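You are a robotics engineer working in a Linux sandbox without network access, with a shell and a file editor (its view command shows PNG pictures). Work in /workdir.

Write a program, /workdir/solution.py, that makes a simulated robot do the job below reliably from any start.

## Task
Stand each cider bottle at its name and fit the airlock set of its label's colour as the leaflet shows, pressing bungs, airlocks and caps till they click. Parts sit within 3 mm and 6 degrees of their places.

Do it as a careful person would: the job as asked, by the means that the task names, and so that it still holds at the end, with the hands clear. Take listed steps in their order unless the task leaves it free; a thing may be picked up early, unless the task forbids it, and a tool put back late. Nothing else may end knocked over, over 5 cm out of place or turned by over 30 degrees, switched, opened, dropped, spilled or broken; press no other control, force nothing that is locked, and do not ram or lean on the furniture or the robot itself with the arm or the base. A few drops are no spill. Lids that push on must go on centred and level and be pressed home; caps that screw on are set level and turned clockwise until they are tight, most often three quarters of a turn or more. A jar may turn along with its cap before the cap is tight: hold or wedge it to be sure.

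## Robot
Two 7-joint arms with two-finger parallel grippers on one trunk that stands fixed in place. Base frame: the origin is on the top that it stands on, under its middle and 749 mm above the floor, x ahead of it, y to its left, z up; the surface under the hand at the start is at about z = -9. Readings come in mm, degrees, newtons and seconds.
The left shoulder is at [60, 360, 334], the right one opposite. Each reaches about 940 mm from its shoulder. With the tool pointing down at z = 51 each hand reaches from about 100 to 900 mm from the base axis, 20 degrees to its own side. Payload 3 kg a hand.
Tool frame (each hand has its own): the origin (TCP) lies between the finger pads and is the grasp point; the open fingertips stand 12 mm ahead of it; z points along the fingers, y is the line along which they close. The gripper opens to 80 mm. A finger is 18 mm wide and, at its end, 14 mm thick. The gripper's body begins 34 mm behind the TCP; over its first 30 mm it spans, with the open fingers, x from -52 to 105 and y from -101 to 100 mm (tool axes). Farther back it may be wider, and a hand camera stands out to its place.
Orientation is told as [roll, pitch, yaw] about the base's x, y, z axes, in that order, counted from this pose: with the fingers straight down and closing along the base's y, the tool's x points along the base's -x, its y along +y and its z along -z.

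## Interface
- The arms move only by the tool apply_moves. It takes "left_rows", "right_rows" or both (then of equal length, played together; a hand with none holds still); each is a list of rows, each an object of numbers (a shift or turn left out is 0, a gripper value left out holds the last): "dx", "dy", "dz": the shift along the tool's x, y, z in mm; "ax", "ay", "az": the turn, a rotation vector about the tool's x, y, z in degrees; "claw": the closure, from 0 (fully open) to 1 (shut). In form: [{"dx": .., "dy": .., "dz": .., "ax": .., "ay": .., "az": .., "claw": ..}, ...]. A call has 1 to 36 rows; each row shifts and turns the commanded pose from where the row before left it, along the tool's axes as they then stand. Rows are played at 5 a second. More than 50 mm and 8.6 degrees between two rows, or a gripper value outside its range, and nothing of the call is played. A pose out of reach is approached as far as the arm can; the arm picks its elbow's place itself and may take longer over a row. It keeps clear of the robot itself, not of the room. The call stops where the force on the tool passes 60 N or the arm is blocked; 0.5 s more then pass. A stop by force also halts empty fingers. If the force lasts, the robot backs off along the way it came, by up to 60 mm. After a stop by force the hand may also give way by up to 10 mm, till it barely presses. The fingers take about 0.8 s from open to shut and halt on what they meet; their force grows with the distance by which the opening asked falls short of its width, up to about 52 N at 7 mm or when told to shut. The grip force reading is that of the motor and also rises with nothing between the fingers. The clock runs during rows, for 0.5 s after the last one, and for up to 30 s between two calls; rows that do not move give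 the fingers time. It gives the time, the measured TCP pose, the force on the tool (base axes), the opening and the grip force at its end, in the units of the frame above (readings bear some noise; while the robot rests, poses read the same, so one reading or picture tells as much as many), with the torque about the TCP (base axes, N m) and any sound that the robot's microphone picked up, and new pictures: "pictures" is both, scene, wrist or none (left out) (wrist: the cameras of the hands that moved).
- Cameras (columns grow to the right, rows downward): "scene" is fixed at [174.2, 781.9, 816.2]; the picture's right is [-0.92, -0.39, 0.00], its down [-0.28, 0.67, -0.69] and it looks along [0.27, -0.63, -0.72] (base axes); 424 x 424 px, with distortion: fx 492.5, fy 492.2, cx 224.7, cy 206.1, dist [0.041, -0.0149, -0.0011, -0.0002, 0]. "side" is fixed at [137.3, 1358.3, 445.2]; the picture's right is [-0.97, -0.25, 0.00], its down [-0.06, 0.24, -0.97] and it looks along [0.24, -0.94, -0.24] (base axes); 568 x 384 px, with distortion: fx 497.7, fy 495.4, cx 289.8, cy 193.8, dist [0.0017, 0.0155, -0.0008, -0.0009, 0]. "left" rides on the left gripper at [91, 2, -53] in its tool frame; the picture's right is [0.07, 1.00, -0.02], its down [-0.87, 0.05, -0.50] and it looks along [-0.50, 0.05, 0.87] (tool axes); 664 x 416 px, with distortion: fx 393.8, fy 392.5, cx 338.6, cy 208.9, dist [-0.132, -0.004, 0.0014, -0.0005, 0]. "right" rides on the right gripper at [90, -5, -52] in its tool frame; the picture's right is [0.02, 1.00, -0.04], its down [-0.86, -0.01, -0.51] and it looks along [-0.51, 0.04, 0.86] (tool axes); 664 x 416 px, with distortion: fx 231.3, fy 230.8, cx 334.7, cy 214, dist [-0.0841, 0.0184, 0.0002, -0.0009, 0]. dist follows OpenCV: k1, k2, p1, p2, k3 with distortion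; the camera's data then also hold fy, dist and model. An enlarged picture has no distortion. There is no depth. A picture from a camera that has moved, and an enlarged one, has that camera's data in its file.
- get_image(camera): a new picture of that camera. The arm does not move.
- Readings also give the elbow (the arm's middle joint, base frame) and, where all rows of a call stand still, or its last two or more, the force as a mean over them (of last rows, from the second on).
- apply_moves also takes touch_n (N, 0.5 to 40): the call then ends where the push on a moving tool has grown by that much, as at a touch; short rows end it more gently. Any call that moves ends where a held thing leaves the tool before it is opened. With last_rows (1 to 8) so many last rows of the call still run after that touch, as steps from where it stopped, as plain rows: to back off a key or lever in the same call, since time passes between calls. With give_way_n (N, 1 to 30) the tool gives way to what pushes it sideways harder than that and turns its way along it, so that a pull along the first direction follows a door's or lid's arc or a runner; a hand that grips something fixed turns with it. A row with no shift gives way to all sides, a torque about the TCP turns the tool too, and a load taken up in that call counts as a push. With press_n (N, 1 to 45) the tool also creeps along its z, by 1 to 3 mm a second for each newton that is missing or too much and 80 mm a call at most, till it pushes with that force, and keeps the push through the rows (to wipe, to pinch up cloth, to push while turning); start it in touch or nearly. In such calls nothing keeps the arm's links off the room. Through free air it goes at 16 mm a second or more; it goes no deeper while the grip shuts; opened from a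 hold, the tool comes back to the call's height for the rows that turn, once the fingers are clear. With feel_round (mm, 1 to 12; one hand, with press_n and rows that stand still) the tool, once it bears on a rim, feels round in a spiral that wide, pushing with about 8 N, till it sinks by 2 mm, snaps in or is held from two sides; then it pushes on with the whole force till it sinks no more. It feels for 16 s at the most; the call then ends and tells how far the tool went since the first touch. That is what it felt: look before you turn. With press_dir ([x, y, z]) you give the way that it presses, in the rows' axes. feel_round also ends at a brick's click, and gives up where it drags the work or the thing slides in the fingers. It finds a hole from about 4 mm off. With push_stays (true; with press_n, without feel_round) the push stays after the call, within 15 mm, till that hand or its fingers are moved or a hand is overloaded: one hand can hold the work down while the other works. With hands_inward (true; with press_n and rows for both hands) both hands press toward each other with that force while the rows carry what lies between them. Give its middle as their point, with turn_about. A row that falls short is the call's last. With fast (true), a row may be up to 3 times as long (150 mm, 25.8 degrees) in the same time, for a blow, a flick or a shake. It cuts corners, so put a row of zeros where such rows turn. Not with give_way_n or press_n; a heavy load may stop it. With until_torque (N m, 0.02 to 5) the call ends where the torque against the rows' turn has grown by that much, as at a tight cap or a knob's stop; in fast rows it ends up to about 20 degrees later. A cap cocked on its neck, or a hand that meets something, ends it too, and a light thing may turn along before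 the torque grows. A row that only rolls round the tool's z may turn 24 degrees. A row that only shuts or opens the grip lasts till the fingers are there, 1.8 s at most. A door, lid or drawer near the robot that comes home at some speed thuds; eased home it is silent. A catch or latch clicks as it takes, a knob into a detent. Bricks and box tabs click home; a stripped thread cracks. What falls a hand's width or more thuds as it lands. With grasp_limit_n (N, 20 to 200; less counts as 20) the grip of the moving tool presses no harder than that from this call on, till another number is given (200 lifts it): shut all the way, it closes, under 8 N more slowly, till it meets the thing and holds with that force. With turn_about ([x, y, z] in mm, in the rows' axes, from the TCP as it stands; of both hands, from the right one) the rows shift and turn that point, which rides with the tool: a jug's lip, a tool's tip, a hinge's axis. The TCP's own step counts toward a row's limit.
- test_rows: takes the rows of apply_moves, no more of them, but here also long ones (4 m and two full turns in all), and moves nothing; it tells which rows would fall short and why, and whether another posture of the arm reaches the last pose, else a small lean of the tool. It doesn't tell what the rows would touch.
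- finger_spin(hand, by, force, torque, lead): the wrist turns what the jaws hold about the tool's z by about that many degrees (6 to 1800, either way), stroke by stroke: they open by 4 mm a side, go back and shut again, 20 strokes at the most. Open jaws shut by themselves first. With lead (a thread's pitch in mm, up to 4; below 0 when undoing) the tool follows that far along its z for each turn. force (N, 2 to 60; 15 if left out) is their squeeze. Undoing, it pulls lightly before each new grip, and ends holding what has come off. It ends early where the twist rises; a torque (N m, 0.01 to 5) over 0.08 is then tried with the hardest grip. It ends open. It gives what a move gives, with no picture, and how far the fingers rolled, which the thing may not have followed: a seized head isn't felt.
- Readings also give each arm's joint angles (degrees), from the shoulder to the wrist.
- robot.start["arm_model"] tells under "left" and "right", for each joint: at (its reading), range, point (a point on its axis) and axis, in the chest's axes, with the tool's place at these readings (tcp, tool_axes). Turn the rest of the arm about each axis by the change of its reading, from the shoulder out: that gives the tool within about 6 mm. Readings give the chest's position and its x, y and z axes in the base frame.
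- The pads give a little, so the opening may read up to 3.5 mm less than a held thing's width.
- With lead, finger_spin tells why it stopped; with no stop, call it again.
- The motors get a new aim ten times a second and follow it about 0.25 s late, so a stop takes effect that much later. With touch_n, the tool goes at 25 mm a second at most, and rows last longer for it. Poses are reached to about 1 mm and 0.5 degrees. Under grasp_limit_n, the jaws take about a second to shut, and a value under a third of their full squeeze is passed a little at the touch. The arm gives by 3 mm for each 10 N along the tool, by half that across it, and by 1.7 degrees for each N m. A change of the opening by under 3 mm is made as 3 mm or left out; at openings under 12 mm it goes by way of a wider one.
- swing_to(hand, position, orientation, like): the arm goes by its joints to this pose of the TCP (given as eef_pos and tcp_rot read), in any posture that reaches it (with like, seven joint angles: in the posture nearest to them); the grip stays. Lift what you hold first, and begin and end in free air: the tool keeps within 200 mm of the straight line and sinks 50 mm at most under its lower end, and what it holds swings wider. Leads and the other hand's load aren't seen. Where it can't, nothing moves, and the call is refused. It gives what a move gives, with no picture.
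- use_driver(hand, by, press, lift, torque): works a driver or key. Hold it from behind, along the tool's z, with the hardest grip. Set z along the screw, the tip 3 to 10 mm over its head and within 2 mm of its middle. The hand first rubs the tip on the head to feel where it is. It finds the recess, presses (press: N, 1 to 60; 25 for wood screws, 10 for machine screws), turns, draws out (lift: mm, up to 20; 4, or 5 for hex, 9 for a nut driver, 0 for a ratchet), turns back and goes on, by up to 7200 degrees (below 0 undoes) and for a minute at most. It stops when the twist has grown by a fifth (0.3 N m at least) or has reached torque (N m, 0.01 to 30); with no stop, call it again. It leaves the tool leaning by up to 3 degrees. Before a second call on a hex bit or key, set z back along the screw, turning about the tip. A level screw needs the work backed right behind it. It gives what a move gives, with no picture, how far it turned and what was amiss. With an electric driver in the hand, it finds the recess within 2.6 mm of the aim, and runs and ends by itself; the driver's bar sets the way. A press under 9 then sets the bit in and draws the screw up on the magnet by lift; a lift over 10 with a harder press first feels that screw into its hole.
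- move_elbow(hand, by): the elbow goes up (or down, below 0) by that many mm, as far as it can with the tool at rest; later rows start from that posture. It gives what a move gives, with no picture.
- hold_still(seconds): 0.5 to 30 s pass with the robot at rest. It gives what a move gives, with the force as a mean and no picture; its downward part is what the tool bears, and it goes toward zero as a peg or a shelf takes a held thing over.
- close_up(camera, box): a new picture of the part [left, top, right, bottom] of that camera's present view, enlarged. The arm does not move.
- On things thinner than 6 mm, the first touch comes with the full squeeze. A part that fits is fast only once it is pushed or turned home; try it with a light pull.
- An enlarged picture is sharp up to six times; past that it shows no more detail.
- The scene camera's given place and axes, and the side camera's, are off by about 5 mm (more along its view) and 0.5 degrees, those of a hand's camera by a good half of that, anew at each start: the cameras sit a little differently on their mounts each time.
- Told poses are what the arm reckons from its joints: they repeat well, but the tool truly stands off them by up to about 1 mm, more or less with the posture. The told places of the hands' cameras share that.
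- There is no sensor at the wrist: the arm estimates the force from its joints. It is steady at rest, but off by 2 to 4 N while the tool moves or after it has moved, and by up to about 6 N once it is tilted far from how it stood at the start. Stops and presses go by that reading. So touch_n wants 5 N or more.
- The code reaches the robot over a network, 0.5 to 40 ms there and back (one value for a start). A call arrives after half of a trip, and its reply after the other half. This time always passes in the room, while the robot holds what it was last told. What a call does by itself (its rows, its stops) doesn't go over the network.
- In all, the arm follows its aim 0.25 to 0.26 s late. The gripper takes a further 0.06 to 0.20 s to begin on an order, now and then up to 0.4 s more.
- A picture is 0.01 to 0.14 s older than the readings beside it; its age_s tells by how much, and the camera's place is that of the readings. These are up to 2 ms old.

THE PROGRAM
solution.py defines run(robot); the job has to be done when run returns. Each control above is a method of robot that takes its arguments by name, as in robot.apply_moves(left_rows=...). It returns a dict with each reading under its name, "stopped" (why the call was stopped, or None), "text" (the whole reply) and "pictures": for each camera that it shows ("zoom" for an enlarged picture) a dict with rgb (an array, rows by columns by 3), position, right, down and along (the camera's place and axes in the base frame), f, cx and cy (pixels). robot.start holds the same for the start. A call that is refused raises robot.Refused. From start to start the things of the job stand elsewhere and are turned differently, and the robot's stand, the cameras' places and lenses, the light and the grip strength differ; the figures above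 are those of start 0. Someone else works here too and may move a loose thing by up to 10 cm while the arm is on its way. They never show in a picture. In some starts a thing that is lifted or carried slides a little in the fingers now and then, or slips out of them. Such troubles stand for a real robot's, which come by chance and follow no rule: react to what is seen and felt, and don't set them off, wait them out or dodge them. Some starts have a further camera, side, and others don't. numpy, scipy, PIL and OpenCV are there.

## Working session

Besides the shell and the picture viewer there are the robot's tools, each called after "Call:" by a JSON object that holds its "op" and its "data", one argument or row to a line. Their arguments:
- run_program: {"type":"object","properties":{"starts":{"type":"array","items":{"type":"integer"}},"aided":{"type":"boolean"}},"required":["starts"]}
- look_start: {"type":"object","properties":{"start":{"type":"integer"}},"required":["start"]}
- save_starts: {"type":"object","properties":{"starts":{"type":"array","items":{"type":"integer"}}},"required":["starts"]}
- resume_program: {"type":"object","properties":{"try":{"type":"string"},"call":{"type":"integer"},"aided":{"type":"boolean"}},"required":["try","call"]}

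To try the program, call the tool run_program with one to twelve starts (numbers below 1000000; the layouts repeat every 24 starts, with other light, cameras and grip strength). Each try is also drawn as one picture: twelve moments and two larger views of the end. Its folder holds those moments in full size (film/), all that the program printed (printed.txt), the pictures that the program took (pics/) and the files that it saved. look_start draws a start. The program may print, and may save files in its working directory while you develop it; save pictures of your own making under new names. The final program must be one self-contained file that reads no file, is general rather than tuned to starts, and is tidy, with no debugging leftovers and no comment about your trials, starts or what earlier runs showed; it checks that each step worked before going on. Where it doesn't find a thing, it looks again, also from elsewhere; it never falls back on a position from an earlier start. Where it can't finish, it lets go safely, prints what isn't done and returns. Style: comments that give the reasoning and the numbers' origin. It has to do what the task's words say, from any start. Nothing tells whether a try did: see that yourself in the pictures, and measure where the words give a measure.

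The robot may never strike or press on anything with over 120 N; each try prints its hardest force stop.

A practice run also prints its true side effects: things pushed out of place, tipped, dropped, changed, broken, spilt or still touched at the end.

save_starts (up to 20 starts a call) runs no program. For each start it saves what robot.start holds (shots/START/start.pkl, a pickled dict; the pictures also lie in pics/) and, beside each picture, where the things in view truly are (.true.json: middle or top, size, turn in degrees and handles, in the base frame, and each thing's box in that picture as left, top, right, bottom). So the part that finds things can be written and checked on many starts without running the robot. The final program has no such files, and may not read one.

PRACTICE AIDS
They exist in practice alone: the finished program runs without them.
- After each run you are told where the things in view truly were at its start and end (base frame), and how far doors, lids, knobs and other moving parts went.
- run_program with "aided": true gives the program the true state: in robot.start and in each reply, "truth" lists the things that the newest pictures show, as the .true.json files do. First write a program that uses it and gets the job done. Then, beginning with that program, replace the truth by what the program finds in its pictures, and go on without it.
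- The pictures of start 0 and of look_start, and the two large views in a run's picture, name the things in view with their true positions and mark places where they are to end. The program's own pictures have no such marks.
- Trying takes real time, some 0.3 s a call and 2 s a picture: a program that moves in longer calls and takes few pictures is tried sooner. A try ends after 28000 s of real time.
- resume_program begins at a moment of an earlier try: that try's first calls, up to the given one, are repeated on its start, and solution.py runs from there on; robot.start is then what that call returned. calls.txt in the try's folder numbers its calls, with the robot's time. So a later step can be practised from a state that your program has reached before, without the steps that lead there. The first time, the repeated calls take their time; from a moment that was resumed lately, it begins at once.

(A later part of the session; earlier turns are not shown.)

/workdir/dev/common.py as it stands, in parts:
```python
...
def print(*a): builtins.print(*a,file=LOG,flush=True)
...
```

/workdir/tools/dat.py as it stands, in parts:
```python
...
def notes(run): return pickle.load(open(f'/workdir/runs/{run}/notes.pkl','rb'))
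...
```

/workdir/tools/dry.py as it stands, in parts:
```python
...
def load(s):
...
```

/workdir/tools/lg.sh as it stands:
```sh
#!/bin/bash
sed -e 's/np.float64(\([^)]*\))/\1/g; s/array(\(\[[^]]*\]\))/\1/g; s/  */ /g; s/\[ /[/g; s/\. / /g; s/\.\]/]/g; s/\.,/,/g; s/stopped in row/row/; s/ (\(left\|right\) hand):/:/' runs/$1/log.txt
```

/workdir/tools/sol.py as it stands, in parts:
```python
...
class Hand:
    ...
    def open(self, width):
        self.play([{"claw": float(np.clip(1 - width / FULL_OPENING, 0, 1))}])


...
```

```bash
cd /workdir && cat src/80_job.py
```

```text
# ---------------------------------------------------------------------------------------------
# The job
# ---------------------------------------------------------------------------------------------

STEPS = ("bottle", "bung", "airlock", "bell", "cap")  # in the leaflet's order
GRIP_FORCES = {"bottle": 200, "bung": 25, "airlock": 30, "bell": 20, "cap": 20}  # rubber and thin plastic give
PUSH_OPENINGS = {"bung": 0, "airlock": 16, "cap": 0}  # what clicks; the tips have to straddle the open cup
LEAST_AGREEMENT = 0.45  # opaque parts give 0.8 to 1, clear ones 0.55 or more, wrong things under 0.4
# In its seat, an airlock shows little but its clear cup; a bare rim gives up to 0.5 for the bung or cap that it lacks.
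SEATED_AGREEMENTS = {"bottle": 0.45, "bung": 0.7, "airlock": 0.35, "bell": 0.45, "cap": 0.7}
PATIENCE = 14  # attempts at one part before it is given up


class Job:
    def __init__(self, robot):
        self.room = Room()
        self.hands = left, right = Hand("left", robot, self.room), Hand("right", robot, self.room)
        left.other, right.other = right, left
        self.setbacks = (Trouble, robot.Refused)
        self.wells = {}
        self.stacks = {colour: [] for colour in COLOURS}
        self.station = None  # the last one that a hand was sent to
        self.misses = 0  # of the seat, with the present grip

    @property
    def fitted(self):
        return [part for stack in self.stacks.values() for part in stack]

    # ----- knowing where things are

    def look_round(self):
        """Map the table, calibrate both cameras on the caddy, find the parts and read the names."""
        room = self.room
        room.parts, room.caddy, room.rack = [], None, None
        for hand in self.hands:
            hand.rise(420 - hand.place[2])  # above what has not been seen yet
            hand.open(0)
            hand.camera_error = np.zeros(6)
        points, views = survey(self.hands)
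        room.map_table(points)
        room.caddy, _ = find_block(room, views, CADDY_SIZE, 0.97)
        room.map_clutter(points)
        near = [picture for hand in self.hands[::-1] for picture in calibration_views(hand, room.caddy)]
        room.caddy, errors, agreement = calibrate(room.caddy, near + nearest_views(views, room.caddy.top, len(views)))
        note("calibrated", (room.caddy, errors, near), room.caddy, errors, round(agreement, 2), len(near))
        if agreement < 0.85:  # it is 0.98 or more unless the caddy has moved between the views
            raise Trouble("the views of the caddy do not agree")
        room.table = room.caddy.at(-CADDY_SIZE * UP)[2]
        for hand, error in zip(self.hands, errors):
            hand.camera_error = error
        views, near = ([picture.corrected(errors[picture.hand]) for picture in some] for some in (views, near))
        rack, agreement = find_block(room, views, RACK_SIZE, room.caddy.scale)
        room.rack = rack if agreement > 0.55 else None
        note("rack", None, room.rack, round(agreement, 2))
        found = {}
        for kinds in (("bottle",), PUSH_OPENINGS, ("bell",)):  # large ones first, so that none is taken for a small one
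            wanted = [Part(kind, "white" if kind == "bell" else colour, room.caddy.top, UP, room.caddy.scale)
                      for kind in kinds for colour in COLOURS]
            room.parts += wanted
            found |= find_parts(room, views, wanted)
        note("found", room.parts, [round(float(found.get(part, 0)), 2) for part in room.parts])
        room.map_clutter(points)
        for part in room.parts:
            if found.get(part, 0) < 0.45:  # most come out at 0.6 or more: look at the others from nearer
                with suppress(*self.setbacks):
                    self.search(part)
        self.wells = read_names(self.hands, near)

    def search(self, part):
        """Look for a part: from three sides round where it was last seen, then all over the table."""
        room, part.state = self.room, "missing"
        last = np.append(part.middle[:2], room.table)
        elsewhere = level_grid([(130, -520), (650, 520)], 260, room.table).reshape(-1, 3)
        elsewhere = sorted(elsewhere, key=lambda spot: np.linalg.norm(spot - last))
        pictures, examined = [], []
        for number, spot in enumerate(3 * [last] + elsewhere):
            ways = offsets((330, 420), (22, 36), 180 + 120 * number + np.arange(-60, 61, 30))
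            with suppress(Trouble):
                pictures.append(look_from(self.hands, spot, ways).look(spot + np.outer((-160, 160), X + Y)))
            matches = likely_poses(room, pictures[-3:], part, spot[:2] + [[-200], [200]], RESTING_TILTS[part.kind])
            # Opaque parts come out at 0.7 to 1, clear ones at 0.3 or more. Doubtful finds wait for more views.
            for score, pose in ranked(matches)[:3]:
                fresh = all(np.linalg.norm(pose.core - core) > 15 for core in examined)
                if score > (0.5 if number < 2 else 0.22) and fresh and room.is_vacant(pose):
                    note("search", (pictures[-1], pose), str(part), number, round(score, 2), pose.middle, pose.axis)
                    examined.append(pose.core)
                    if self.examine(part, pose):
                        return
        raise Trouble(f"the {part} is nowhere to be seen")

    def examine(self, part, guess):
        """Look closely from three sides at what may be the part; if it is, note how it rests."""
        pictures = []
        for azimuth in (180, 60, -60):
            ways = offsets((200, 280, 360), (25, 35, 45), azimuth + np.arange(-40, 41, 20))
            with suppress(Trouble):
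                hand = look_from(self.hands, guess.core, ways, dislike=ways[:, 2] / 60)
                pictures.append(hand.look(guess.core + np.vstack([np.eye(3), -np.eye(3)]) * (0.7 * guess.length + 25)))
        agreement, pose = any_pose(guess, pictures)
        note("examine", (pictures, guess, pose), str(part), len(pictures), round(agreement, 2), pose.middle, pose.axis)
        if agreement > LEAST_AGREEMENT and self.room.is_vacant(pose):
            for shoved in self.room.in_place_of(pose):
                shoved.state = "missing"
            part.foot, part.axis, part.state = pose.foot, pose.axis, "loose"
        return part.state == "loose"

    def sight(self, hand, part):
        """Measure a resting part from close by; gives whether it is there."""
        picture = hand.look(part.surroundings(12)).without(hand.loads)
        starts = [part] + [replace(part, foot=part.foot + shift) for shift in 7 * circle(UP, 60)]
        pose, agreement = best_fit(starts, picture, np.diag([3, 3, 0.4]), 5 * UP[None])
        note("measure", (picture, part, pose), str(part), pose.middle - part.middle, 0, round(agreement, 2))
        there = agreement > (SEATED_AGREEMENTS[part.kind] if part.state == "fitted" else LEAST_AGREEMENT)
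        if there:
            part.foot, part.axis = pose.foot, pose.axis
        return there

    def sight_below(self, hand, part):
        """Sight while hovering. With the camera right over the fingers they are in the way, so the hand draws back."""
        place, back = hand.place, hand.place - 45 * hand.axes[:, 2]
        if hand.axes[2, 0] < 0.55 or hand.travel_gaps(hand.arm.follow(hand.posture[None], back, hand.axes))[0] < 10:
            return self.sight(hand, part)
        hand.move(back)
        hand.rest()
        there = self.sight(hand, part)
        hand.move(place)
        return there

    def inspect(self, part, colour):
        """Look at a fitted part from other sides; if it is not there, it has to be found and fitted anew."""
        for azimuth in (90, -90):
            ways = offsets((170, 240), (20, 35), self.room.caddy.yaw + azimuth + np.arange(-60, 61, 30))
            if self.sight(look_from(self.hands, part.top, ways, self.stacks[colour]), part):
                return
        for lost in self.stacks[colour][STEPS.index(part.kind):]:
            lost.state, lost.home = "missing", False
            self.stacks[colour].remove(lost)
        raise Trouble(f"the {part} is not at its seat")

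    def sight_caddy(self, hand):
        """Follow the caddy if it has been nudged; gives whether it may be there."""
        picture = hand.look().without(hand.loads + self.fitted)
        if points_in_view(self.room.caddy, picture) < 40:  # about one well's rim
            return True  # a hand that comes from the side looks over it, and touch has to tell
        caddy, agreement = fit_block(self.room.caddy, [picture], (5, 3, 2))
        note("caddy", (picture, caddy), caddy.top - self.room.caddy.top, round(agreement, 2))
        # One view past the bottle may be 4 mm off, and feeling round finds the well from that far.
        if agreement > 0.75 and np.linalg.norm(caddy.top - self.room.caddy.top) > 4:
            self.move_caddy(caddy)
        return agreement > 0.75

    def search_caddy(self):
        """Look from both sides for where the caddy stands now, up to 10 cm from where it was."""
        old, pictures = self.room.caddy, []
        for azimuth in (90, -90):
            ways = offsets((420, 480), (10, 25), old.yaw + azimuth + np.arange(-60, 61, 30))
            pictures.append(look_from(self.hands, old.top, ways, self.room.things).look().without(self.fitted))
        caddy, agreement = fit_block(old, pictures, (10, 6, 4, 3))
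        if agreement < 0.85:
            shifts = level_grid([(-100, -100), (100, 100)], 20).reshape(-1, 3)
            caddy, agreement = max((fit_block(replace(old, top=old.top + shift), pictures, (18, 12, 8, 5, 3))
                                    for shift in shifts), key=lambda fit: fit[1])
        note("search caddy", (pictures[0], caddy), caddy.top - old.top, round(agreement, 2))
        if agreement > 0.6 and np.linalg.norm(caddy.top - old.top) > 1.5:
            self.move_caddy(caddy)

    def move_caddy(self, caddy):
        for part in self.fitted:
            part.foot = self.room.caddy.take_along(caddy, part.foot)
        self.room.caddy = caddy

    def sight_load(self, hand):
        """Measure how the part lies in the fingers; it may have slid down or swung about the jaws' line."""
        load, jaws = hand.load, hand.axes[:, 1]
        soft = load.kind != "bottle" and abs(load.axis[1]) < 0.7
        squash = Y * soft * max(1 - (hand.opening + 0.7) / grip_width(load), 0)  # the pads give by 0.7 mm
        expected = replace(load, squash=squash).carried(hand.place, hand.axes)
        depth = min((load.top - PAD_MIDDLE) @ load.axis + np.abs(load.axis) @ PAD_HALF, GRIP_DEPTHS[load.kind])
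        plumb = angle_about(jaws, expected.axis, UP)
        for swings in ([], np.arange(min(plumb, 0) - 24, max(plumb, 0) + 25, 8)):
            starts = [expected.turned(turn(jaws, swing), hand.place).carried(-slide * UP, np.eye(3))
                      for swing in (0.0, *swings) for slide in np.arange(0, max(depth - 2, 1), 6)]
            picture = hand.look(np.vstack([start.surroundings(12) for start in starts]))
            pose, agreement = best_fit(starts, picture, np.diag([1.5, 0.6, 2]) @ hand.axes.T,
                                       np.array([3 * jaws, np.cross(jaws, expected.axis)]))
            if agreement > (LEAST_AGREEMENT if load.kind == "bung" else 0.75):  # squeezed flat, a bung hardly swings
                break
        note("load", (picture, expected, pose, hand.place, hand.axes, hand.opening), str(pose), (pose.middle - expected.middle) @ hand.axes, round(angle_between(pose.axis, expected.axis), 1), round(agreement, 2))
        if agreement > LEAST_AGREEMENT:
            hand.load = pose.seen_from(hand.place, hand.axes)

    def support(self, colour):
        """The part that takes the next one; None while that is the caddy."""
        return next((part for part in self.stacks[colour][::-1] if part.kind != "bell"), None)

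    def seat(self, part, colour):
        """The part as it is to end up."""
        below = self.support(colour)
        mouth = below.top if below else self.room.caddy.at(self.wells[colour] * WELL_PITCH * X)
        return replace(part, foot=mouth - SUNK[part.kind] * part.scale * UP, axis=UP)

    def release_pose(self, part, colour):
        """Where the hand lets the part go: at its seat, but the fingers cannot follow a bell into the cup."""
        seat = self.seat(part, colour)
        if part.kind == "bell":
            seat.foot = seat.foot + UP * ((SUNK["bell"] + GRIP_DEPTHS["bell"]) * part.scale - part.length + 2)
        return seat

    # ----- handling

    def hover(self, station):
        if station.cost == np.inf:
            raise Trouble("the hand has no room there")
        self.station, hand = station, station.hand
        hand.other.park()
        if not hand.load:
            hand.open(station.opening)
        hand.swing(station.posture)
        hand.rest()
        return hand

    def take(self, station):
        hand, part = self.hover(station), station.part
        if not self.sight_below(hand, part):
            part.state = "missing"
            raise Trouble(f"the {part} is not where it was")
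        place, axes = pose_for(part, station.held, station.axes)
        place[2] += lift_needed(place, axes, station.opening, self.room)
        hand.move(place + station.way, axes)
        touched = hand.move(place, axes, step=8, touch_n=12)
        if np.linalg.norm(hand.place - place) > 3:
            part.state = "missing" if touched else "loose"
            raise Trouble(f"the hand did not get down to the {part}")
        hand.play([{"claw": 1}], grasp_limit_n=GRIP_FORCES[part.kind])
        load = part.seen_from(hand.place, hand.axes)
        hand.load = replace(load, foot=np.where(Y, station.held.foot, load.foot),  # centred by the jaws
                            axis=unit(np.where(Y, station.held.axis, load.axis)))
        part.state, self.misses = "held", 0
        hand.rise(station.way[2], station.way)
        if part.kind == "bottle" and part.lying:  # its weight may swing it down: lift it clear, and see
            hand.rise(part.length - HOVER + 20)
            hand.rest()
            self.sight_load(hand)

    def carry(self, pose, skip):
        """Hover with the load over this pose. If it has slid, the hand needs another station."""
        hand = self.station.hand
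        for _ in range(3):
            self.hover(find_station(hand, pose, hand.load, skip))
            self.sight_load(hand)
            if np.linalg.norm(hand.load.foot - self.station.held.foot) < 6:
                break
        return hand

    def let_go(self, hand, pose):
        part, opening = self.room.held, grip_width(hand.load) + 11
        part.foot, part.axis, part.state, hand.load = pose.foot, pose.axis, pose.state, None
        hand.open(opening)
        hand.rise(HOVER)

    def set_down(self, pose):
        hand = self.carry(pose, [])
        place, axes = pose_for(pose, hand.load, self.station.axes)
        hand.move(place + 15 * UP, axes, step=10)
        hand.move(place - 3 * UP, axes, step=2, touch_n=6)
        self.let_go(hand, pose)

    def put_aside(self):
        """Set down what is held at a free spot: as it would rest, or failing that as it hangs."""
        hand, part = self.station.hand, self.room.held
        hanging = replace(hand.loads[0], state="missing")
        lowest = min(hanging.spheres()[0], key=lambda point: point[2]) - 2 * UP
        poses = [(pose, 0) for pose in waiting_poses(self.room, part)]
        poses += [(hanging.carried(spot - lowest, np.eye(3)), AWKWARD) for spot in free_spots(self.room, part)]
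        if not poses:
            raise Trouble(f"there is no free spot for the {part}")
        self.set_down(min(poses, key=lambda pair: find_station(hand, pair[0], hand.load, []).cost + pair[1])[0])

    def put_below(self):
        """The last resort: lower what is held until it touches something, and leave it there."""
        hand = self.station.hand
        hand.move(np.append(hand.place[:2], self.room.table), step=5, touch_n=6)
        self.let_go(hand, replace(hand.loads[0], state="loose"))

    def fetch(self, part, colour):
        """Take the part with a grip that suits its seat, or else move it or a neighbour so that one will."""
        for trim in (0, 5, 10, 15):
            self.room.trim = trim
            station, stopover = plan_fetch(self.hands, part, self.release_pose(part, colour), self.stacks[colour])
            if station.cost < np.inf:
                break
        else:
            raise Trouble(f"no hand can get at the {part} and bring it to its place")
        note("plan", None, str(station.part), station.hand.name, round(station.cost, 1), round(np.degrees(np.arcsin(-station.held.axis[0]))), stopover and stopover.middle)
        self.take(station)
        if stopover:
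            self.set_down(stopover)

    def insert(self, part, colour):
        self.misses += 1
        hand, support = self.carry(self.release_pose(part, colour), self.stacks[colour]), self.support(colour)
        if not (self.sight_below(hand, support) if support else self.sight_caddy(hand)):
            raise Trouble(f"the {support or 'caddy'} is not seen where it was")
        place, axes = pose_for(self.release_pose(part, colour), hand.load, self.station.axes)
        hand.heard = ""
        hand.move(place + (min(SUNK[part.kind], 24) + 6) * UP, axes, step=8, touch_n=12)
        touched = hand.move(place - {"bottle": 5, "bell": 0}.get(part.kind, 12) * UP, axes, step=3, touch_n=8)
        note("touch", None, hand.place - place)
        # In its seat a part is stopped up to 3 mm short of home; on the rim, by nearly the seat's whole depth.
        on_rim = place[2] + np.clip(SUNK[part.kind] / 2, 5, 10)
        if hand.place[2] > on_rim:
            hand.play([{}] * 5, press_n=10, feel_round=4, press_dir=(-UP @ hand.axes).tolist())
            note("FELT", None, hand.place - place)
        part.home = "snap" in hand.heard and part.kind in PUSH_OPENINGS
        if not part.home and (hand.place[2] > on_rim or not (touched or part.kind == "bell")):
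            raise Trouble(f"the {part} did not find its seat")
        seat = self.seat(part, colour)
        self.stacks[colour].append(part)
        self.let_go(hand, replace(seat, state="fitted"))
        if part.kind not in PUSH_OPENINGS:
            hand.rest()
            part.home = self.sight(hand, part)
        note("done", None, str(part), "home" if part.home else "-")

    def press_home(self, part, colour):
        """Press on the part's top with the fingertips until it clicks."""
        stations = [(find_station(hand, part, held, self.stacks[colour], PUSH_OPENINGS[part.kind]), cost)
                    for held, cost in pushes(part) for hand in self.hands]
        station, _ = min(stations, key=lambda pair: pair[0].cost + pair[1] + (pair[0].hand is not self.station.hand))
        hand = self.hover(station)
        if not self.sight_below(hand, part):
            self.inspect(part, colour)
            self.hover(station)
        place, axes = pose_for(part, station.held, station.axes)
        hand.heard = ""
        hand.move(place + 14 * UP, axes, step=10, touch_n=12)
        hand.move(place - 5 * UP, axes, step=3, touch_n=8)
        note("top touch", None, hand.place - place)
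        part.home = hand.press()
        hand.rise(HOVER)
        if not part.home:
            raise Trouble(f"the {part} did not click")

    # ----- the course of the work

    def due(self):
        """The parts of the earliest step that is still open, each with the colour of its bottle."""
        tasks = []
        # The middle one first: the outer ones can still be reached from the caddy's ends.
        for colour in sorted(COLOURS, key=lambda colour: abs(self.wells[colour])):
            stack = self.stacks[colour]
            parts = [part for part in stack if not part.home] or [
                part for part in self.room.parts
                if STEPS.index(part.kind) == len(stack) and part.colour in (colour, "white") and part.state != "fitted"]
            tasks += [(part, colour) for part in parts if part.attempts < PATIENCE]
        step = min((part.kind for part, _ in tasks), key=STEPS.index, default=None)
        return [(part, colour) for part, colour in tasks if part.kind == step]

    def choose(self, tasks):
        """What has been begun, else the first that is easy: taking that one away may make room for the others."""
        for part, colour in tasks:
            if part.state != "loose":
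                return part, colour
        for part, colour in tasks:
            takes = ways_to_take(self.hands, part, final_grips, [])
            if best_take(takes, self.release_pose(part, colour), self.stacks[colour]).cost < 0.8 * AWKWARD:
                return part, colour
        return min(tasks, key=lambda task: task[0].attempts)

    def advance(self, part, colour):
        """Bring the part home, from whatever state it and the hands are in."""
        if self.room.held and (self.room.held is not part or self.misses >= 2):
            self.put_aside()
            self.search_caddy()
            if self.support(colour):
                self.inspect(self.support(colour), colour)
        for lost in self.room.parts:  # a part whose place is not known could be knocked over
            if lost.state == "missing" and (lost is part or not lost.attempts):
                lost.attempts += 2  # a search in vain is long, and counts for more
                self.search(lost)
                lost.attempts -= 2
        if part.state == "loose":
            self.fetch(part, colour)
        if part.state == "held":
            self.insert(part, colour)
        if part.state == "fitted" and not part.home:
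            if part.kind in PUSH_OPENINGS:
                self.press_home(part, colour)
            else:
                self.inspect(part, colour)
                part.home = True

    def back_off(self):
        """After a setback: note a lost load, get the hand into free air, and shun the station that failed."""
        if self.station:
            hand = self.station.hand
            hand.letdowns.append((self.station.place, self.station.axes))
            with suppress(*self.setbacks):
                hand.rest()
            if np.linalg.norm(hand.place - self.station.place) < HOVER:
                with suppress(*self.setbacks):
                    hand.rise((self.station.place + self.station.way - hand.place)[2], self.station.way)

    def work(self):
        for _ in range(3):
            try:
                self.look_round()
                break
            except self.setbacks as setback:
                print(f"Looking round: {setback}.")
        while self.wells and (tasks := self.due()):
            part, colour = self.choose(tasks)
            try:
                self.advance(part, colour)
            except self.setbacks as setback:
                print(f"Setback with the {part}: {setback}.")
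                self.back_off()
            part.attempts += 1

    def stand_clear(self):
        """Let go of what is held, take both hands away and tell what is left undone."""
        for way in 3 * [self.put_aside] + [self.put_below]:
            if self.room.held:
                self.back_off()
            if self.room.held:
                with suppress(*self.setbacks):
                    way()
        for hand in 2 * self.hands:
            with suppress(*self.setbacks):
                hand.park()
        for colour, stack in self.stacks.items():
            undone = STEPS[sum(part.home for part in stack):]
            print(f"{CIDERS[colour].title()}: " + (f"not done: {', '.join(undone)}." if undone else "done."))


def run(robot):
    job = Job(robot)
    try:
        job.work()
    finally:
        job.stand_clear()
```

```bash
cd /workdir && cat src/00_head.py src/60_hand.py
```

```text
"""Stand three cider bottles in their caddy and fit their airlock sets.

Units are mm, degrees and newtons; places are in the base frame unless a name says otherwise.
"""
from contextlib import suppress
from dataclasses import dataclass, replace
from itertools import product

import cv2
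import numpy as np
from scipy import ndimage
from scipy.spatial.distance import cdist
from scipy.spatial.transform import Rotation


# ---------------------------------------------------------------------------------------------
# Moving a hand
# ---------------------------------------------------------------------------------------------

ROW_KEYS = ("dx", "dy", "dz", "ax", "ay", "az")


class Hand:
    """One hand with its arm and camera: readings, clearances, and moves that keep clear."""

    def __init__(self, name, robot, room):
        self.name, self.robot, self.room = name, robot, room
        self.arm = Arm(robot.start["arm_model"][name], np.array(robot.start["chest position"]))
        self.side = np.sign(self.arm.points[0, 1])
        self.other = None
        self.fence = Cylinder(self.arm.points[0] * (1, 1, 0), UP, 106, 290)  # the robot halts the other hand here
        self.load = None  # the part in the fingers, in the tool's frame
        self.heard = ""
        self.letdowns = []  # tool poses from which something did not work
        self.random = np.random.default_rng(0)
        self.read(robot.start)
        self.came_from = self.posture
        self.told_camera = Picture.of(robot.start["pictures"][name]).carried(-self.axes.T @ self.place, self.axes.T)
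        self.camera_error = np.zeros(6)
        # It waits high up on its own side, out of the other arm's way and view.
        outward = turn(UP, 60 * self.side)
        place, axes = self.arm.points[0] + outward @ (420, 0, 130), outward @ FINGERS_DOWN
        postures = self.arm.solve(place[None], axes[None])[1]
        self.parked = postures[self.arm.awkwardness(postures).argmin()]

    def read(self, reply):
        self.place = np.array(reply[self.name + "_eef_pos"], float)
        self.axes = Rotation.from_euler("xyz", reply[self.name + "_tcp_rot"], degrees=True).as_matrix() @ FINGERS_DOWN
        self.posture = np.array(reply[self.name + "_joint angles"], float)
        self.force = np.array(reply[self.name + "_force"], float)
        self.opening = reply[self.name + "_width"]

    def call(self, control, **arguments):
        reply = getattr(self.robot, control)(**arguments)
        if self.name + "_eef_pos" in reply:
            self.read(reply)
            self.other.read(reply)
        self.heard += str(reply.get("heard") or "")
        if self.load and self.opening < grip_width(self.load) / 2:
            part = self.room.held
            part.foot, part.state, self.load = self.loads[0].foot, "missing", None
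            raise Trouble(f"the {part} is not in the fingers")
        return reply

    @property
    def loads(self):
        """The part in the fingers, if any, in the base frame."""
        return [self.load.carried(self.place, self.axes)] if self.load else []

    # ----- seeing

    @property
    def camera(self):
        """The calibrated camera in the tool's frame."""
        return self.told_camera.corrected(self.camera_error)

    def body(self, posture=None):
        """Centres and radii of the spheres of hand and arm, as they stand or in the given posture."""
        (place,), (axes,), (links,) = self.arm.forward(np.array([self.posture if posture is None else posture]))
        centres, radii = hand_spheres(self.opening)
        return np.vstack([place + centres @ axes.T, links]), np.concatenate([radii, self.arm.radii])

    def look(self, points=None):
        """A picture from this hand's camera: whole, or enlarged round the given points."""
        if points is None:
            data = self.call("get_image", camera=self.name)["pictures"][self.name]
        else:
            camera = self.camera.carried(self.place, self.axes)
            pixels = camera.project(points)
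            low, high = np.maximum(pixels.min(0), 0), np.minimum(pixels.max(0), camera.size)
            if (high - low < 8).any():
                raise Trouble("the place is out of the camera's view")
            half = np.maximum(high - low, camera.size / 6) / 2  # sharp up to six times
            middle = np.clip((low + high) / 2, half, camera.size - half)
            box = [int(v) for v in np.concatenate([middle - half, middle + half]).round()]
            data = self.call("close_up", camera=self.name, box=box)["pictures"]["zoom"]
        picture = Picture.of(data).corrected(self.camera_error)
        within = np.inf if points is None else np.linalg.norm(points - picture.position, axis=1).max()
        hidden = picture.cover(*self.body(), within) | picture.cover(*self.other.body(), within)
        return replace(picture, hidden=hidden, hand=int(self.name == "right"))

    def viewpoints(self, target, eyes, rolls):
        """Tool poses that aim the camera at the target from each eye, at each roll about its axis."""
        frames = np.array([frame_along(unit(target - eye)) for eye in eyes])
        axes = (frames[:, None] @ turn(UP, np.asarray(rolls, float)) @ self.camera.axes.T).reshape(-1, 3, 3)
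        return np.repeat(eyes, len(rolls), 0) - axes @ self.camera.position, axes

    # ----- clearances

    def spheres(self, places, axes):
        """For each tool pose, the centres of the spheres of hand and load; and their radii."""
        centres, radii = hand_spheres(self.opening)
        if self.load:
            centres, radii = (np.concatenate(pair) for pair in zip((centres, radii), self.load.spheres()))
        return places[:, None] + centres @ inverse(axes), radii

    def arm_gaps(self, postures, other_posture=None):
        """For each posture, the links' distance from the room and the whole arm's from the robot."""
        places, axes, links = self.arm.forward(postures)
        moving = self.arm.carriers >= 2
        gap = self.room.gaps(links[:, moving], self.arm.radii[moving]).min(1)
        gap = np.minimum(gap, (links[..., 2] - self.arm.radii).min(1) - self.room.table)
        centres, radii = HAND_BODY[26:, :3], HAND_BODY[26:, 3] + 8
        centres, radii = np.vstack([centres, [(0, -35, -15), (0, 35, -15)]]), np.append(radii, (38, 38))
        hand = places[:, None] + centres @ inverse(axes)
        whole, radii = np.concatenate([links, hand], 1), np.append(self.arm.radii, radii)
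        upper, lower = slice(0, 5), slice(12, None)  # shoulder and upper arm; wrist and hand
        to_own = np.linalg.norm(whole[:, lower, None] - whole[:, None, upper], axis=-1)
        gap = np.minimum(gap, (to_own - radii[lower, None] - radii[upper]).min((1, 2)))
        others, other_radii = self.other.body(other_posture)
        to_other = (cdist(whole.reshape(-1, 3), others[46:]) - other_radii[46:] - 25).min(1).reshape(whole.shape[:2])
        return np.minimum(gap, (to_other - radii).min(1))

    def travel_gaps(self, postures):
        """For each posture, the least distance of arm, hand and load from anything."""
        places, axes, _ = self.arm.forward(postures)
        spheres, radii = self.spheres(places, axes)
        gap = np.minimum(self.room.gaps(spheres, radii), spheres[..., 2] - radii - self.room.table).min(1)
        if self.load and self.load.kind == "bottle":  # it is open: never tip it much further than it is
            gap[angle_between(axes @ self.load.axis, UP) > 14 + angle_between(self.loads[0].axis, UP)] = -FAR
        return np.minimum(gap, self.arm_gaps(postures))

    def reach(self, places, axes):
        """For each tool pose, the easiest clear posture and its cost (infinite where there is none)."""
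        best, costs = np.tile(self.posture, (len(places), 1)), np.full(len(places), np.inf)
        pose, postures = self.arm.solve(places, axes)
        cost = self.arm.awkwardness(postures)
        # Clearances are the slow part: find them only for every third of each pose's easiest postures.
        order = np.lexsort((cost, pose))
        rank = np.arange(len(order)) - np.searchsorted(pose[order], pose[order])
        order = order[(rank % 3 == 0) & (rank < 15)]
        if len(order):
            pose, postures, gap = pose[order], postures[order], self.arm_gaps(postures[order], self.other.parked)
            cost = np.where(gap > 10, cost[order] + 2 * np.exp((10 - gap.clip(10)) / 8), np.inf)
            order = np.argsort(-cost)
            best[pose[order]], costs[pose[order]] = postures[order], cost[order]
        return best, costs

    # ----- long moves, by the joints

    def route(self, goal):
        """Postures that lead to the goal on straight lines in the joints, clear of everything."""
        start = self.posture
        ends = np.array([start, goal])
        end_gaps = self.travel_gaps(ends)
        if end_gaps[1] < -5:
            raise Trouble("there is no room where the arm is to go")

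        def passable(a, b, margin):
            steps = int(np.abs((b - a) * (1, 1, 1, 1, 0.5, 0.5, 0.3)).sum() / 2.5) + 3
            line = np.linspace(a, b, steps)
            # The margin all the way or, near an end that has less room, that and more with every degree.
            margins = np.minimum(margin, (end_gaps - 2.5 + 0.15 * cdist(line, ends)).min(1))
            return all((self.travel_gaps(line[some]) >= margins[some]).all()
                       for some in (slice(steps // 2 % 6, None, 6), slice(None)))

        def length(*postures):
            return np.linalg.norm(np.diff(postures, axis=0), axis=1).sum()

        if passable(start, goal, 20):
            return [goal]
        from_start, to_goal = [], []
        for margin, (spread, aside) in product((20, 9), ((0, 0), (12, 0), (0, 150), (25, 0), (45, 0))):
            # Ways lead over things: try raised points of the direct line, then ever wilder ones.
            # From under something they lead sideways, near one of the ends.
            vias = start + self.random.normal(0.5, 2 if aside else 0.4, (60, 1)).clip(0, 1) * (goal - start)
            vias += self.random.normal(0, spread, vias.shape)
            places, axes, _ = self.arm.forward(vias)
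            places += self.random.uniform((-aside, -aside, 30), (aside, aside, 280 - aside), places.shape)
            if self.load and self.load.kind == "bottle":
                axes = shortest_turn(axes @ self.load.axis, UP) @ axes
            vias = self.arm.follow(vias, places, axes, rounds=6)
            vias = vias[self.arm.allowed(vias, 5) & (vias[:, 3] > 45) & (self.travel_gaps(vias) > 20)]
            for via in sorted(vias, key=lambda via: length(start, via, goal))[:25]:
                first, second = passable(start, via, margin), passable(via, goal, margin)
                if first and second:
                    return [via, goal]
                from_start += [via] * first
                to_goal += [via] * second
            pairs = sorted(((a, b) for a in from_start for b in to_goal), key=lambda ab: length(start, *ab, goal))
            for a, b in pairs[:40]:
                if passable(a, b, margin):
                    return [a, b, goal]
        if passable(start, self.came_from, 3):  # out of a tight spot by the way that led into it
            for rest in [[goal]] + [[via, goal] for via in to_goal[:40]]:
                if passable(self.came_from, rest[0], 9):
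                    return [self.came_from] + rest
        raise Trouble("there is no clear way for the arm")

    def swing(self, goal):
        for posture in self.route(goal):
            self.came_from = self.posture
            line = np.linspace(self.posture, posture, 80)
            places, axes, _ = self.arm.forward(line)
            spheres, radii = self.spheres(places, axes)
            steps = np.linalg.norm(np.diff(spheres, axis=0), axis=-1).max(1)
            heights = spheres[..., 2] - radii - self.room.table
            room = np.minimum(self.room.gaps(spheres, radii + 80) + 80, heights).min(1)  # told up to FAR + 80
            at = 0
            while at < len(steps):
                # swing_to does not keep to a given line, so no leg is much longer than the room round it is wide.
                longest = np.maximum(2.5 * np.minimum.accumulate(room[at:])[1:], 70)
                at += max(np.sum(np.cumsum(steps[at:]) < longest), 1)
                if not self.swing_to(line[at], places[at], axes[at]):  # it refuses some poses near the robot
                    self.move(places[at], axes[at])
                if np.linalg.norm(self.place - places[at]) > 8:
                    raise Trouble("the arm did not get where it was sent")

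    def swing_to(self, posture, place, axes):
        orientation = Rotation.from_matrix(axes @ FINGERS_DOWN).as_euler("xyz", degrees=True)
        try:
            self.call("swing_to", hand=self.name, position=place.tolist(), orientation=orientation.tolist(),
                      like=posture.tolist())
        except self.robot.Refused:
            return False
        return True

    def go(self, places, axes, extra=0.0):
        """Swing to the best of these tool poses that is clear and within reach; give its number."""
        postures, costs = self.reach(places, axes)
        costs = costs + extra + np.abs(postures - self.posture).max(1) / 200
        for i in np.argsort(costs)[:np.isfinite(costs).sum()]:
            if self.travel_gaps(postures[i][None])[0] > 15:
                self.swing(postures[i])
                return i
        raise Trouble("no such pose is clear and within reach")

    @property
    def is_parked(self):
        return np.abs(self.posture - self.parked).max() < 10

    def park(self):
        if not self.is_parked:
            self.swing(self.parked)

    # ----- short moves, by rows

    def rows_to(self, place, axes, step):
        rotation = to_rotvec(self.axes.T @ axes)
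        count = int(min(34, max(np.linalg.norm(place - self.place) / step, np.linalg.norm(rotation) / 8) + 1))
        frames = self.axes @ from_rotvec(np.arange(count)[:, None] * rotation / count)
        shifts = inverse(frames) @ (place - self.place) / count
        return [dict(zip(ROW_KEYS, np.append(shift, rotation / count).tolist())) for shift in shifts]

    def play(self, rows, **options):
        return self.call("apply_moves", **{self.name + "_rows": rows}, **options)

    def move(self, place, axes=None, step=20.0, **options):
        """A straight move of the TCP; gives the reason if it was stopped."""
        return self.play(self.rows_to(place, self.axes if axes is None else axes, step), **options)["stopped"]

    def rise(self, by, way=UP):
        """Up along the way. After a push the commanded pose lies deeper than the hand, which takes a second move."""
        goal = self.place + by * way / way[2]
        for _ in range(2):
            if goal[2] - self.place[2] > 3:
                self.move(goal, step=12)

    def press(self):
        """From a touch, push down in steps until something clicks, then ease off; gives whether it clicked.

        The arm gives, so 3 mm add some 6 N. Push fits take up to 42 N, and the reading may be 6 N off.
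        """
        touched, unloaded = self.place[2], self.force
        for _ in range(16):
            if "snap" in self.heard or self.force[2] > 50 or self.place[2] < touched - 8:
                break
            aside = 0.1 * (self.force - unloaded) * (1, 1, 0)  # a slanted hand drifts under load: yield to that
            self.move(self.place + aside - (3 if self.force[2] < 30 else 2) * UP, step=5)
        for _ in range(8):
            if self.force[2] > 10:
                self.move(self.place + 0.3 * (self.force[2] - 4) * UP, step=5)
        return "snap" in self.heard

    def rest(self):
        """Let the arm settle: a picture is up to 0.14 s older than the pose that comes with it."""
        self.call("hold_still", seconds=0.5)

    def open(self, width):
        self.play([{"claw": float(np.clip(1 - width / FULL_OPENING, 0, 1))}])
```

```bash
cd /workdir && cat tools/offs.py | head -40; python3 tools/offs.py runs/037_* 2>&1 | tail -30; grep -h "top touch" -A3 runs/037_start3047/log.txt | cut -c1-150 | tail -24
```

```text
import sys,glob,os,pickle;import numpy as np
from collections import Counter
out={'bell':[],'bottle':[],'tilt':Counter()}
for d in sorted(sum((glob.glob(a) for a in sys.argv[1:]),[])):
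    try: N=pickle.load(open(d+'/notes.pkl','rb'))
    except Exception: continue
    B={};W={};T={}
    for t,x,tr in N:
        A=[a for a in tr if a['name'].endswith(' airlock') and a['centre'][2]>150]
        for b in tr:
            if b['name']=='airlock bell':
                for a in A:
                    v=np.subtract(b['centre'],a['centre'])
                    if np.hypot(*v[:2])<8 and v[2]<16: B[a['name']]=(*v,b['tilt'])
            if b['name'].endswith('cider bottle'):
                for c in tr:
                    if 'caddy' in c['name']:
                        y=np.radians(c['yaw']);v=np.subtract(b['centre'],c['centre'])[:2]@np.array([[np.cos(y),-np.sin(y)],[np.sin(y),np.cos(y)]])
                        if np.hypot(*v)<6: W[b['name']]=v
            if 'bell' not in b['name']: T[b['name']]=(b['tilt'],b['centre'][2])
    out['bell']+=B.values();out['bottle']+=W.values();out['tilt'].update((n.split()[-1],t) for n,(t,z) in T.items() if z>68)
b=np.array(out['bell']);print(len(b),'bell r',sorted(Counter(np.hypot(b[:,0],b[:,1]).round(1).tolist()).items()),'dz',Counter(b[:,2].tolist()),'tilt',Counter(b[:,3].tolist()))
w=np.array(out['bottle']);print(len(w),'middle bottle r',sorted(Counter(np.hypot(*w.T).round(1).tolist()).items()),w.mean(0));print(sorted(out['tilt'].items()))
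36 bell r [(0.0, 3), (1.0, 15), (1.4, 3), (2.0, 8), (2.2, 7)] dz Counter({10.0: 24, 9.0: 12}) tilt Counter({0.0: 36})
12 middle bottle r [(0.0, 3), (1.0, 2), (1.4, 7)] [-0.34355952  0.33952465]
[(('airlock', 0), 36), (('bottle', 0), 36), (('bung', 0), 36), (('cap', 0), 36)]
#40 top touch [0.  0.3 1.7] 
    397 apply r 477.4 [332.7 232.8 170.5] F [-3.8 -0.4  8.1] w 0.0   
    398 apply r 478.1 [332.5 232.7 170.4] F [-2.5 -1.  13.2] w 0.0   
    399 apply r 478.8 [332.8 233.  170.3] F [-2.9 -3.3 18.3] w 0.0   
--
#48 top touch [0.7 0.3 1.7] 
    441 apply r 527.9 [304.2  38.7 170.4] F [-5.1 -0.9  7.7] w 0.0   
    442 apply r 528.6 [304.3  38.8 170.3] F [-4.9 -1.3 13.7] w 0.0   
    443 apply r 529.3 [304.2  39.1 170. ] F [-5.7 -2.8 21.4] w 0.0   
--
#98 top touch [0.  1.1 1.7] 
    748 apply r 905.0 [319.6 137.9 234.1] F [-1.5  0.1  6.7] w 0.7   
    749 apply r 905.7 [319.5 138.6 233.9] F [-2.3 -1.3 12.5] w 0.7   
    750 apply r 906.5 [319.3 138.8 232.6] F [-2.6 -0.2 17.8] w 0.7  snap 
--
#106 top touch [-0.5  0.5  1.9] 
    810 apply r 981.2 [332.4 233.2 234.1] F [-5.  -1.5  5.8] w 0.5   
    811 apply r 982.0 [332.  233.1 233.9] F [-3.5 -0.7 10.6] w 0.5   
    812 apply r 982.7 [332.4 233.5 232.9] F [-3.4 -1.8 14.9] w 0.5  snap 
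--
#114 top touch [ 0.7 -0.7  1.5] 
    860 apply l 1045.8 [304.9  38.  283.4] F [-0.3  1.5 -0.1] w 0.0   
Apple: done.
Pear: done.
```

View /workdir/runs/037_start3047/film.png

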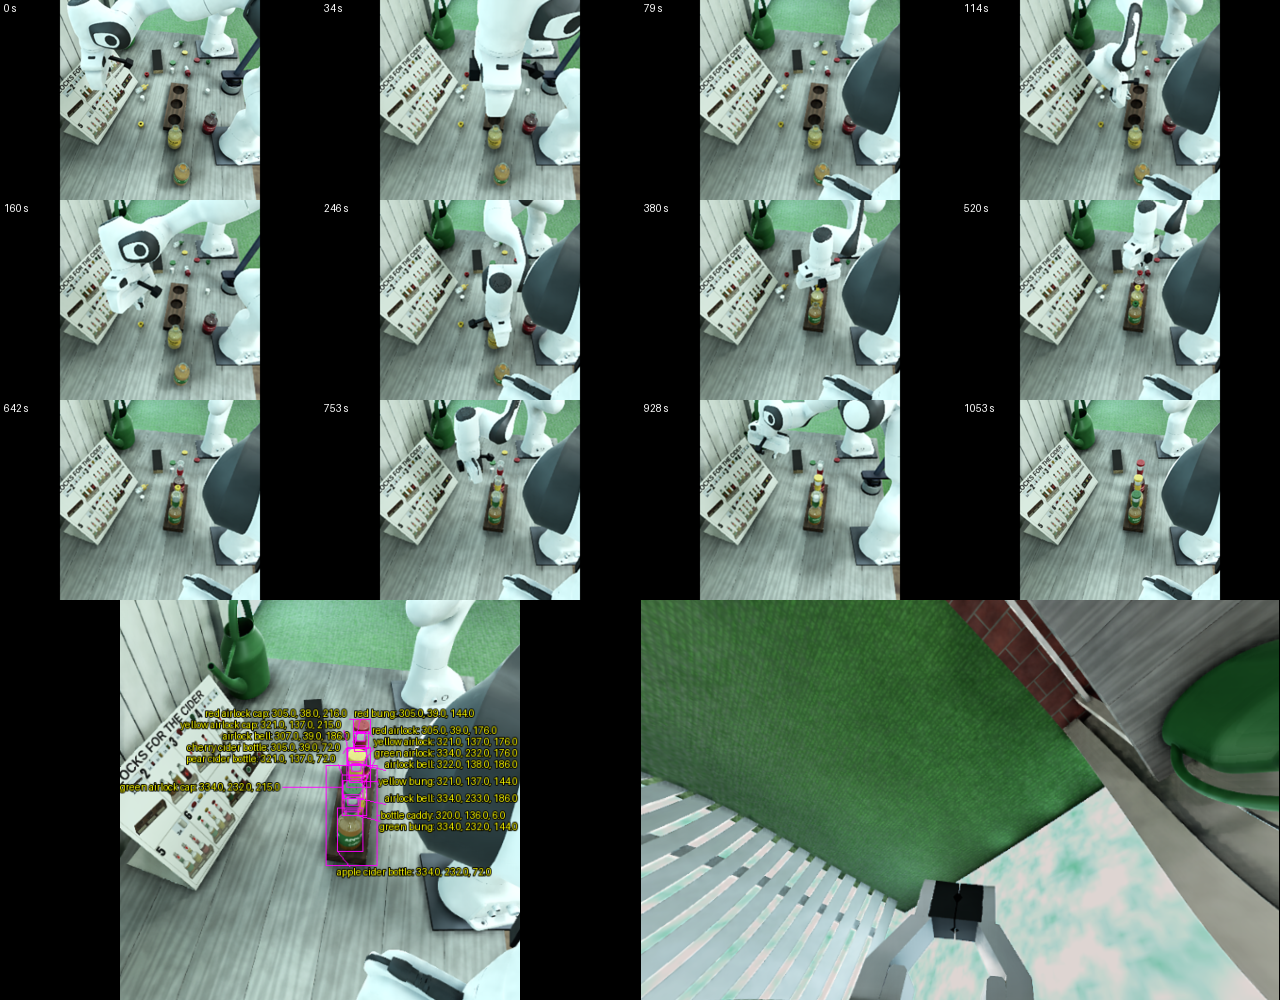

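```bash
cd /workdir && bash tools/lg.sh 037_start3047 | grep -n -i -E "snap|plan|done|touch \[" | cut -c1-170 | tail -70
```

```text
23:#5 plan yellow bottle right 2.0 0 None 
34:#9 touch [0 1.2 0.2] 
38:#11 done yellow bottle home 
39:#12 plan green bottle left 5.6 27 None 
50:#16 touch [0.4 -0.7 0.2] 
54:#18 done green bottle home 
55:#19 plan red bottle right 10.1 49 None 
65:#22 touch [0.3 -0.1 0.4] 
69:#24 done red bottle home 
70:#25 plan yellow bung right 0.7 0 None 
81:#29 touch [0.3 0.3 2 ] 
84:#30 done yellow bung - 
89:#32 top touch [-0.4 0.7 1.5] 
96: 337 apply r 396.3 [320.4 138.9 169.3] F [-4.5 -3.3 37.6] w 0.0 snap 
101:#33 plan green bung left 4.9 20 None 
112:#37 touch [-0 0.2 3.5] 
115:#38 done green bung - 
120:#40 top touch [0 0.3 1.7] 
127: 403 apply r 481.7 [333.5 233.4 169.8] F [-6 -4.3 37.3] w 0.0 snap 
132:#41 plan red bung right 0.7 0 None 
143:#45 touch [-0 0.1 1.7] 
146:#46 done red bung - 
151:#48 top touch [0.7 0.3 1.7] 
157: 446 apply r 531.5 [304.2 39.3 169 ] F [-6.4 -4.4 38.8] w 0.0 snap 
162:#49 plan green airlock right 8.7 43 None 
174: 483 apply r 572.0 [339.5 231.2 202.7] F [-1.7 0.5 2.4] w 31.1 row 13: TOUCH snap 
175:#53 touch [1 0.1 -0.2] 
178:#54 done green airlock home 
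179:#55 plan red airlock left 9.6 55 None 
189: 523 apply l 621.0 [309.1 37.5 202 ] F [1.8 0 -0.6] w 31.7 row 11: TOUCH snap 
190:#59 touch [0.5 -0.2 -0 ] 
193:#60 done red airlock home 
194:#61 plan yellow airlock right 12.2 0 [440 -8.5 6.5] 
206:#64 plan yellow airlock left 12.2 55 None 
218: 596 apply l 715.0 [327.1 136.1 201.9] F [0.6 0.7 -1.6] w 31.5 row 12: TOUCH snap 
219:#68 touch [-0.2 -0 -0.1] 
222:#69 done yellow airlock home 
223:#70 plan white bell right 0.4 0 None 
234:#74 touch [0 0.1 0.5] 
238:#76 done white bell home 
239:#77 plan white bell right 2.2 0 None 
250:#81 touch [0.1 0 -0.4] 
254:#83 done white bell home 
255:#84 plan white bell right 2.6 12 None 
266:#88 touch [-0.2 0.3 -0.4] 
270:#90 done white bell home 
271:#91 plan yellow cap left 3.5 12 None 
282:#95 touch [0.1 -0.4 1.7] 
285:#96 done yellow cap - 
290:#98 top touch [0 1.1 1.7] 
293: 750 apply r 906.5 [319.3 138.8 232.6] F [-2.6 -0.2 17.8] w 0.7 snap 
297:#99 plan green cap left 3.4 -12 None 
308:#103 touch [0.9 -0.3 2.1] 
311:#104 done green cap - 
316:#106 top touch [-0.5 0.5 1.9] 
319: 812 apply r 982.7 [332.4 233.5 232.9] F [-3.4 -1.8 14.9] w 0.5 snap 
323:#107 plan red cap left 3.5 20 None 
334:#111 touch [0.5 -0.2 2 ] 
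337:#112 done red cap - 
341: 859 apply l 1044.3 [305.3 37.2 234 ] F [-1.7 0.2 2.3] w 0.0 row 7: TOUCH snap 
342:#114 top touch [0.7 -0.7 1.5] 
344:Apple: done.
345:Pear: done.
346:Cherry: done.
```

```bash
cd /workdir && cat dev/log.py | head -80; python3 - <<'E'
import pickle
N=pickle.load(open('runs/037_start3047/notes.pkl','rb'))
for i,(t,x,tr) in enumerate(N):
    if i>92: print(i,t,[(a['name'][:12],a['centre']) for a in tr if 'cap' in a['name'] and a['centre'][2]>150])
C=pickle.load(open('runs/037_start3047/calls.pkl','rb'))
print(type(C),len(C)); print(C[859] if len(C)>859 else None)
E
```

```text
NOTES=[];CALLS=[];STATE={'n':0,'truth':[]}
def small(x):
    if isinstance(x,Picture): return ('Picture',pack(x))
    if isinstance(x,Part): return ('Part',dict(x.__dict__))
    if isinstance(x,Block): return ('Block',dict(x.__dict__))
    if isinstance(x,(tuple,list)): return [small(v) for v in x]
    return x
def note(tag,data,*text):
    extra=''
    if tag in('measure','load') and STATE['truth']:
        p=data[2];c=[q for q in truth_parts(STATE['truth'],p.scale) if str(q)==str(p)]
        if c:
            q=min(c,key=lambda q:np.linalg.norm(q.middle-p.middle));extra=f'| err {p.middle-q.middle} prior {data[1].middle-q.middle} tilt {angle_between(q.axis,UP)-angle_between(data[1].axis,UP):.0f}'
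    print(f'#{len(NOTES)}',tag,*text,extra);NOTES.append((tag,small(data),STATE['truth']))
class Spy:
    def __init__(s,robot): s._r=robot;s.start=robot.start;s.Refused=robot.Refused
    def __getattr__(s,c):
        def f(**k):
            t0=time.process_time()
            try: r=getattr(s._r,c)(**k);STATE['n']+=1
            except s.Refused as e:
                print('  REFUSED',STATE['n'],c,str(e)[:60],np.round(k.get('position',0)));raise
            if 'truth' in r: STATE['truth']=r['truth']
            CALLS.append((STATE['n'],c,k,{a:b for a,b in r.items() if a not in('pictures','text','truth')},t0-STATE.get('cpu',t0)));STATE['cpu']=time.process_time()
            if c=='apply_moves' or r.get('stopped') or r.get('heard'):
                h=k.get('hand') or ('left' if 'left_rows' in k else 'right')
                st=(r.get('stopped') or '').replace('; the commanded pose is now the measured one','').replace('the force on the tool changed by as much as was asked','TOUCH').split('; the commanded')[0]
                print('   ',STATE['n'],c[:5],h[0],r['t'],np.array(r[h+'_eef_pos']),'F',np.array(r[h+'_force']),'w',r[h+'_width'],st,r.get('heard',''),r['text'][:400] if 'feel_round' in k else '')
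            return r
        return f
_survey=survey
def survey(hands):
    points,views=_survey(hands);note('survey',(points[::2].astype(np.float16),views));return points,views
_run=run
def run(robot):
    STATE['truth']=robot.start.get('truth',[]);note('start',None)
    try: _run(Spy(robot))
    finally: pickle.dump(CALLS,open('calls.pkl','wb'));pickle.dump(NOTES,open('notes.pkl','wb'));print('cpu',time.process_time())
93 load [('yellow airlo', [321.0, 137.0, 265.0])]
94 measure [('yellow airlo', [321.0, 137.0, 265.0])]
95 touch [('yellow airlo', [321.0, 137.0, 216.0])]
96 done [('yellow airlo', [321.0, 137.0, 216.0])]
97 measure [('yellow airlo', [321.0, 137.0, 216.0])]
98 top touch [('yellow airlo', [321.0, 137.0, 216.0])]
99 plan [('yellow airlo', [321.0, 137.0, 215.0])]
100 measure [('yellow airlo', [321.0, 137.0, 215.0])]
101 load [('green airloc', [333.0, 232.0, 264.0]), ('yellow airlo', [321.0, 137.0, 215.0])]
102 measure [('green airloc', [333.0, 232.0, 264.0]), ('yellow airlo', [321.0, 137.0, 215.0])]
103 touch [('green airloc', [335.0, 232.0, 216.0]), ('yellow airlo', [321.0, 137.0, 215.0])]
104 done [('green airloc', [334.0, 232.0, 216.0]), ('yellow airlo', [321.0, 137.0, 215.0])]
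105 measure [('green airloc', [334.0, 232.0, 216.0]), ('yellow airlo', [321.0, 137.0, 215.0])]
106 top touch [('green airloc', [334.0, 232.0, 216.0]), ('yellow airlo', [321.0, 137.0, 215.0])]
107 plan [('green airloc', [334.0, 232.0, 215.0]), ('yellow airlo', [321.0, 137.0, 215.0])]
108 measure [('green airloc', [334.0, 232.0, 215.0]), ('yellow airlo', [321.0, 137.0, 215.0])]
109 load [('green airloc', [334.0, 232.0, 215.0]), ('yellow airlo', [321.0, 137.0, 215.0]), ('red airlock ', [305.0, 38.0, 264.0])]
110 measure [('green airloc', [334.0, 232.0, 215.0]), ('yellow airlo', [321.0, 137.0, 215.0]), ('red airlock ', [305.0, 38.0, 264.0])]
111 touch [('green airloc', [334.0, 232.0, 215.0]), ('yellow airlo', [321.0, 137.0, 215.0]), ('red airlock ', [306.0, 38.0, 216.0])]
112 done [('green airloc', [334.0, 232.0, 215.0]), ('yellow airlo', [321.0, 137.0, 215.0]), ('red airlock ', [305.0, 38.0, 216.0])]
113 measure [('green airloc', [334.0, 232.0, 215.0]), ('yellow airlo', [321.0, 137.0, 215.0]), ('red airlock ', [305.0, 38.0, 216.0])]
114 top touch [('green airloc', [334.0, 232.0, 215.0]), ('yellow airlo', [321.0, 137.0, 215.0]), ('red airlock ', [305.0, 38.0, 216.0])]
<class 'list'> 865
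(860, 'apply_moves', {'left_rows': [{'dx': 0.0, 'dy': 0.0, 'dz': -10.000000000000004, 'ax': 0.0, 'ay': 0.0, 'az': 0.0}, {'dx': 0.0, 'dy': 0.0, 'dz': -10.000000000000004, 'ax': 0.0, 'ay': 0.0, 'az': 0.0}, {'dx': 0.0, 'dy': 0.0, 'dz': -10.000000000000004, 'ax': 0.0, 'ay': 0.0, 'az': 0.0}, {'dx': 0.0, 'dy': 0.0, 'dz': -10.000000000000004, 'ax': 0.0, 'ay': 0.0, 'az': 0.0}, {'dx': 0.0, 'dy': 0.0, 'dz': -10.000000000000004, 'ax': 0.0, 'ay': 0.0, 'az': 0.0}]}, {'stopped': None, 't': 1045.8, 'left_eef_pos': [304.9, 38.0, 283.4], 'left_tcp_rot': [0.1, 0.0, -149.6], 'left_force': [-0.3, 1.5, -0.1], 'left_wrist_torque': [-0.13, -0.04, -0.16], 'left_width': 0.0, 'left_grip_force': 7.8, 'left_joint angles': [42.4, -21.8, 10.3, 148.9, 4.7, 52.6, -100.6], 'left_elbow': [19.0, 376.9, 657.9], 'right_eef_pos': [270.9, -723.3, 463.9], 'right_tcp_rot': [0.0, 0.0, -60.0], 'right_force': [-2.9, 0.6, 0.6], 'right_wrist_torque': [0.02, -0.23, 0.08], 'right_width': 0.5, 'right_grip_force': 0.1, 'right_joint angles': [-49.1, -25.6, -8.7, 125.1, -3.8, 80.3, 3.6], 'right_elbow': [8.9, -319.9, 653.8], "left joints allow a turn about the tool's z of": [120.0, -260.0], 'chest position': [0.1, 0.0, 334.1], 'chest axes': [[1.0, 0.0, 0.0], [0.0, 1.0, 0.0], [0.0, 0.0, 1.0]]}, 0.0008843789999986029)
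```

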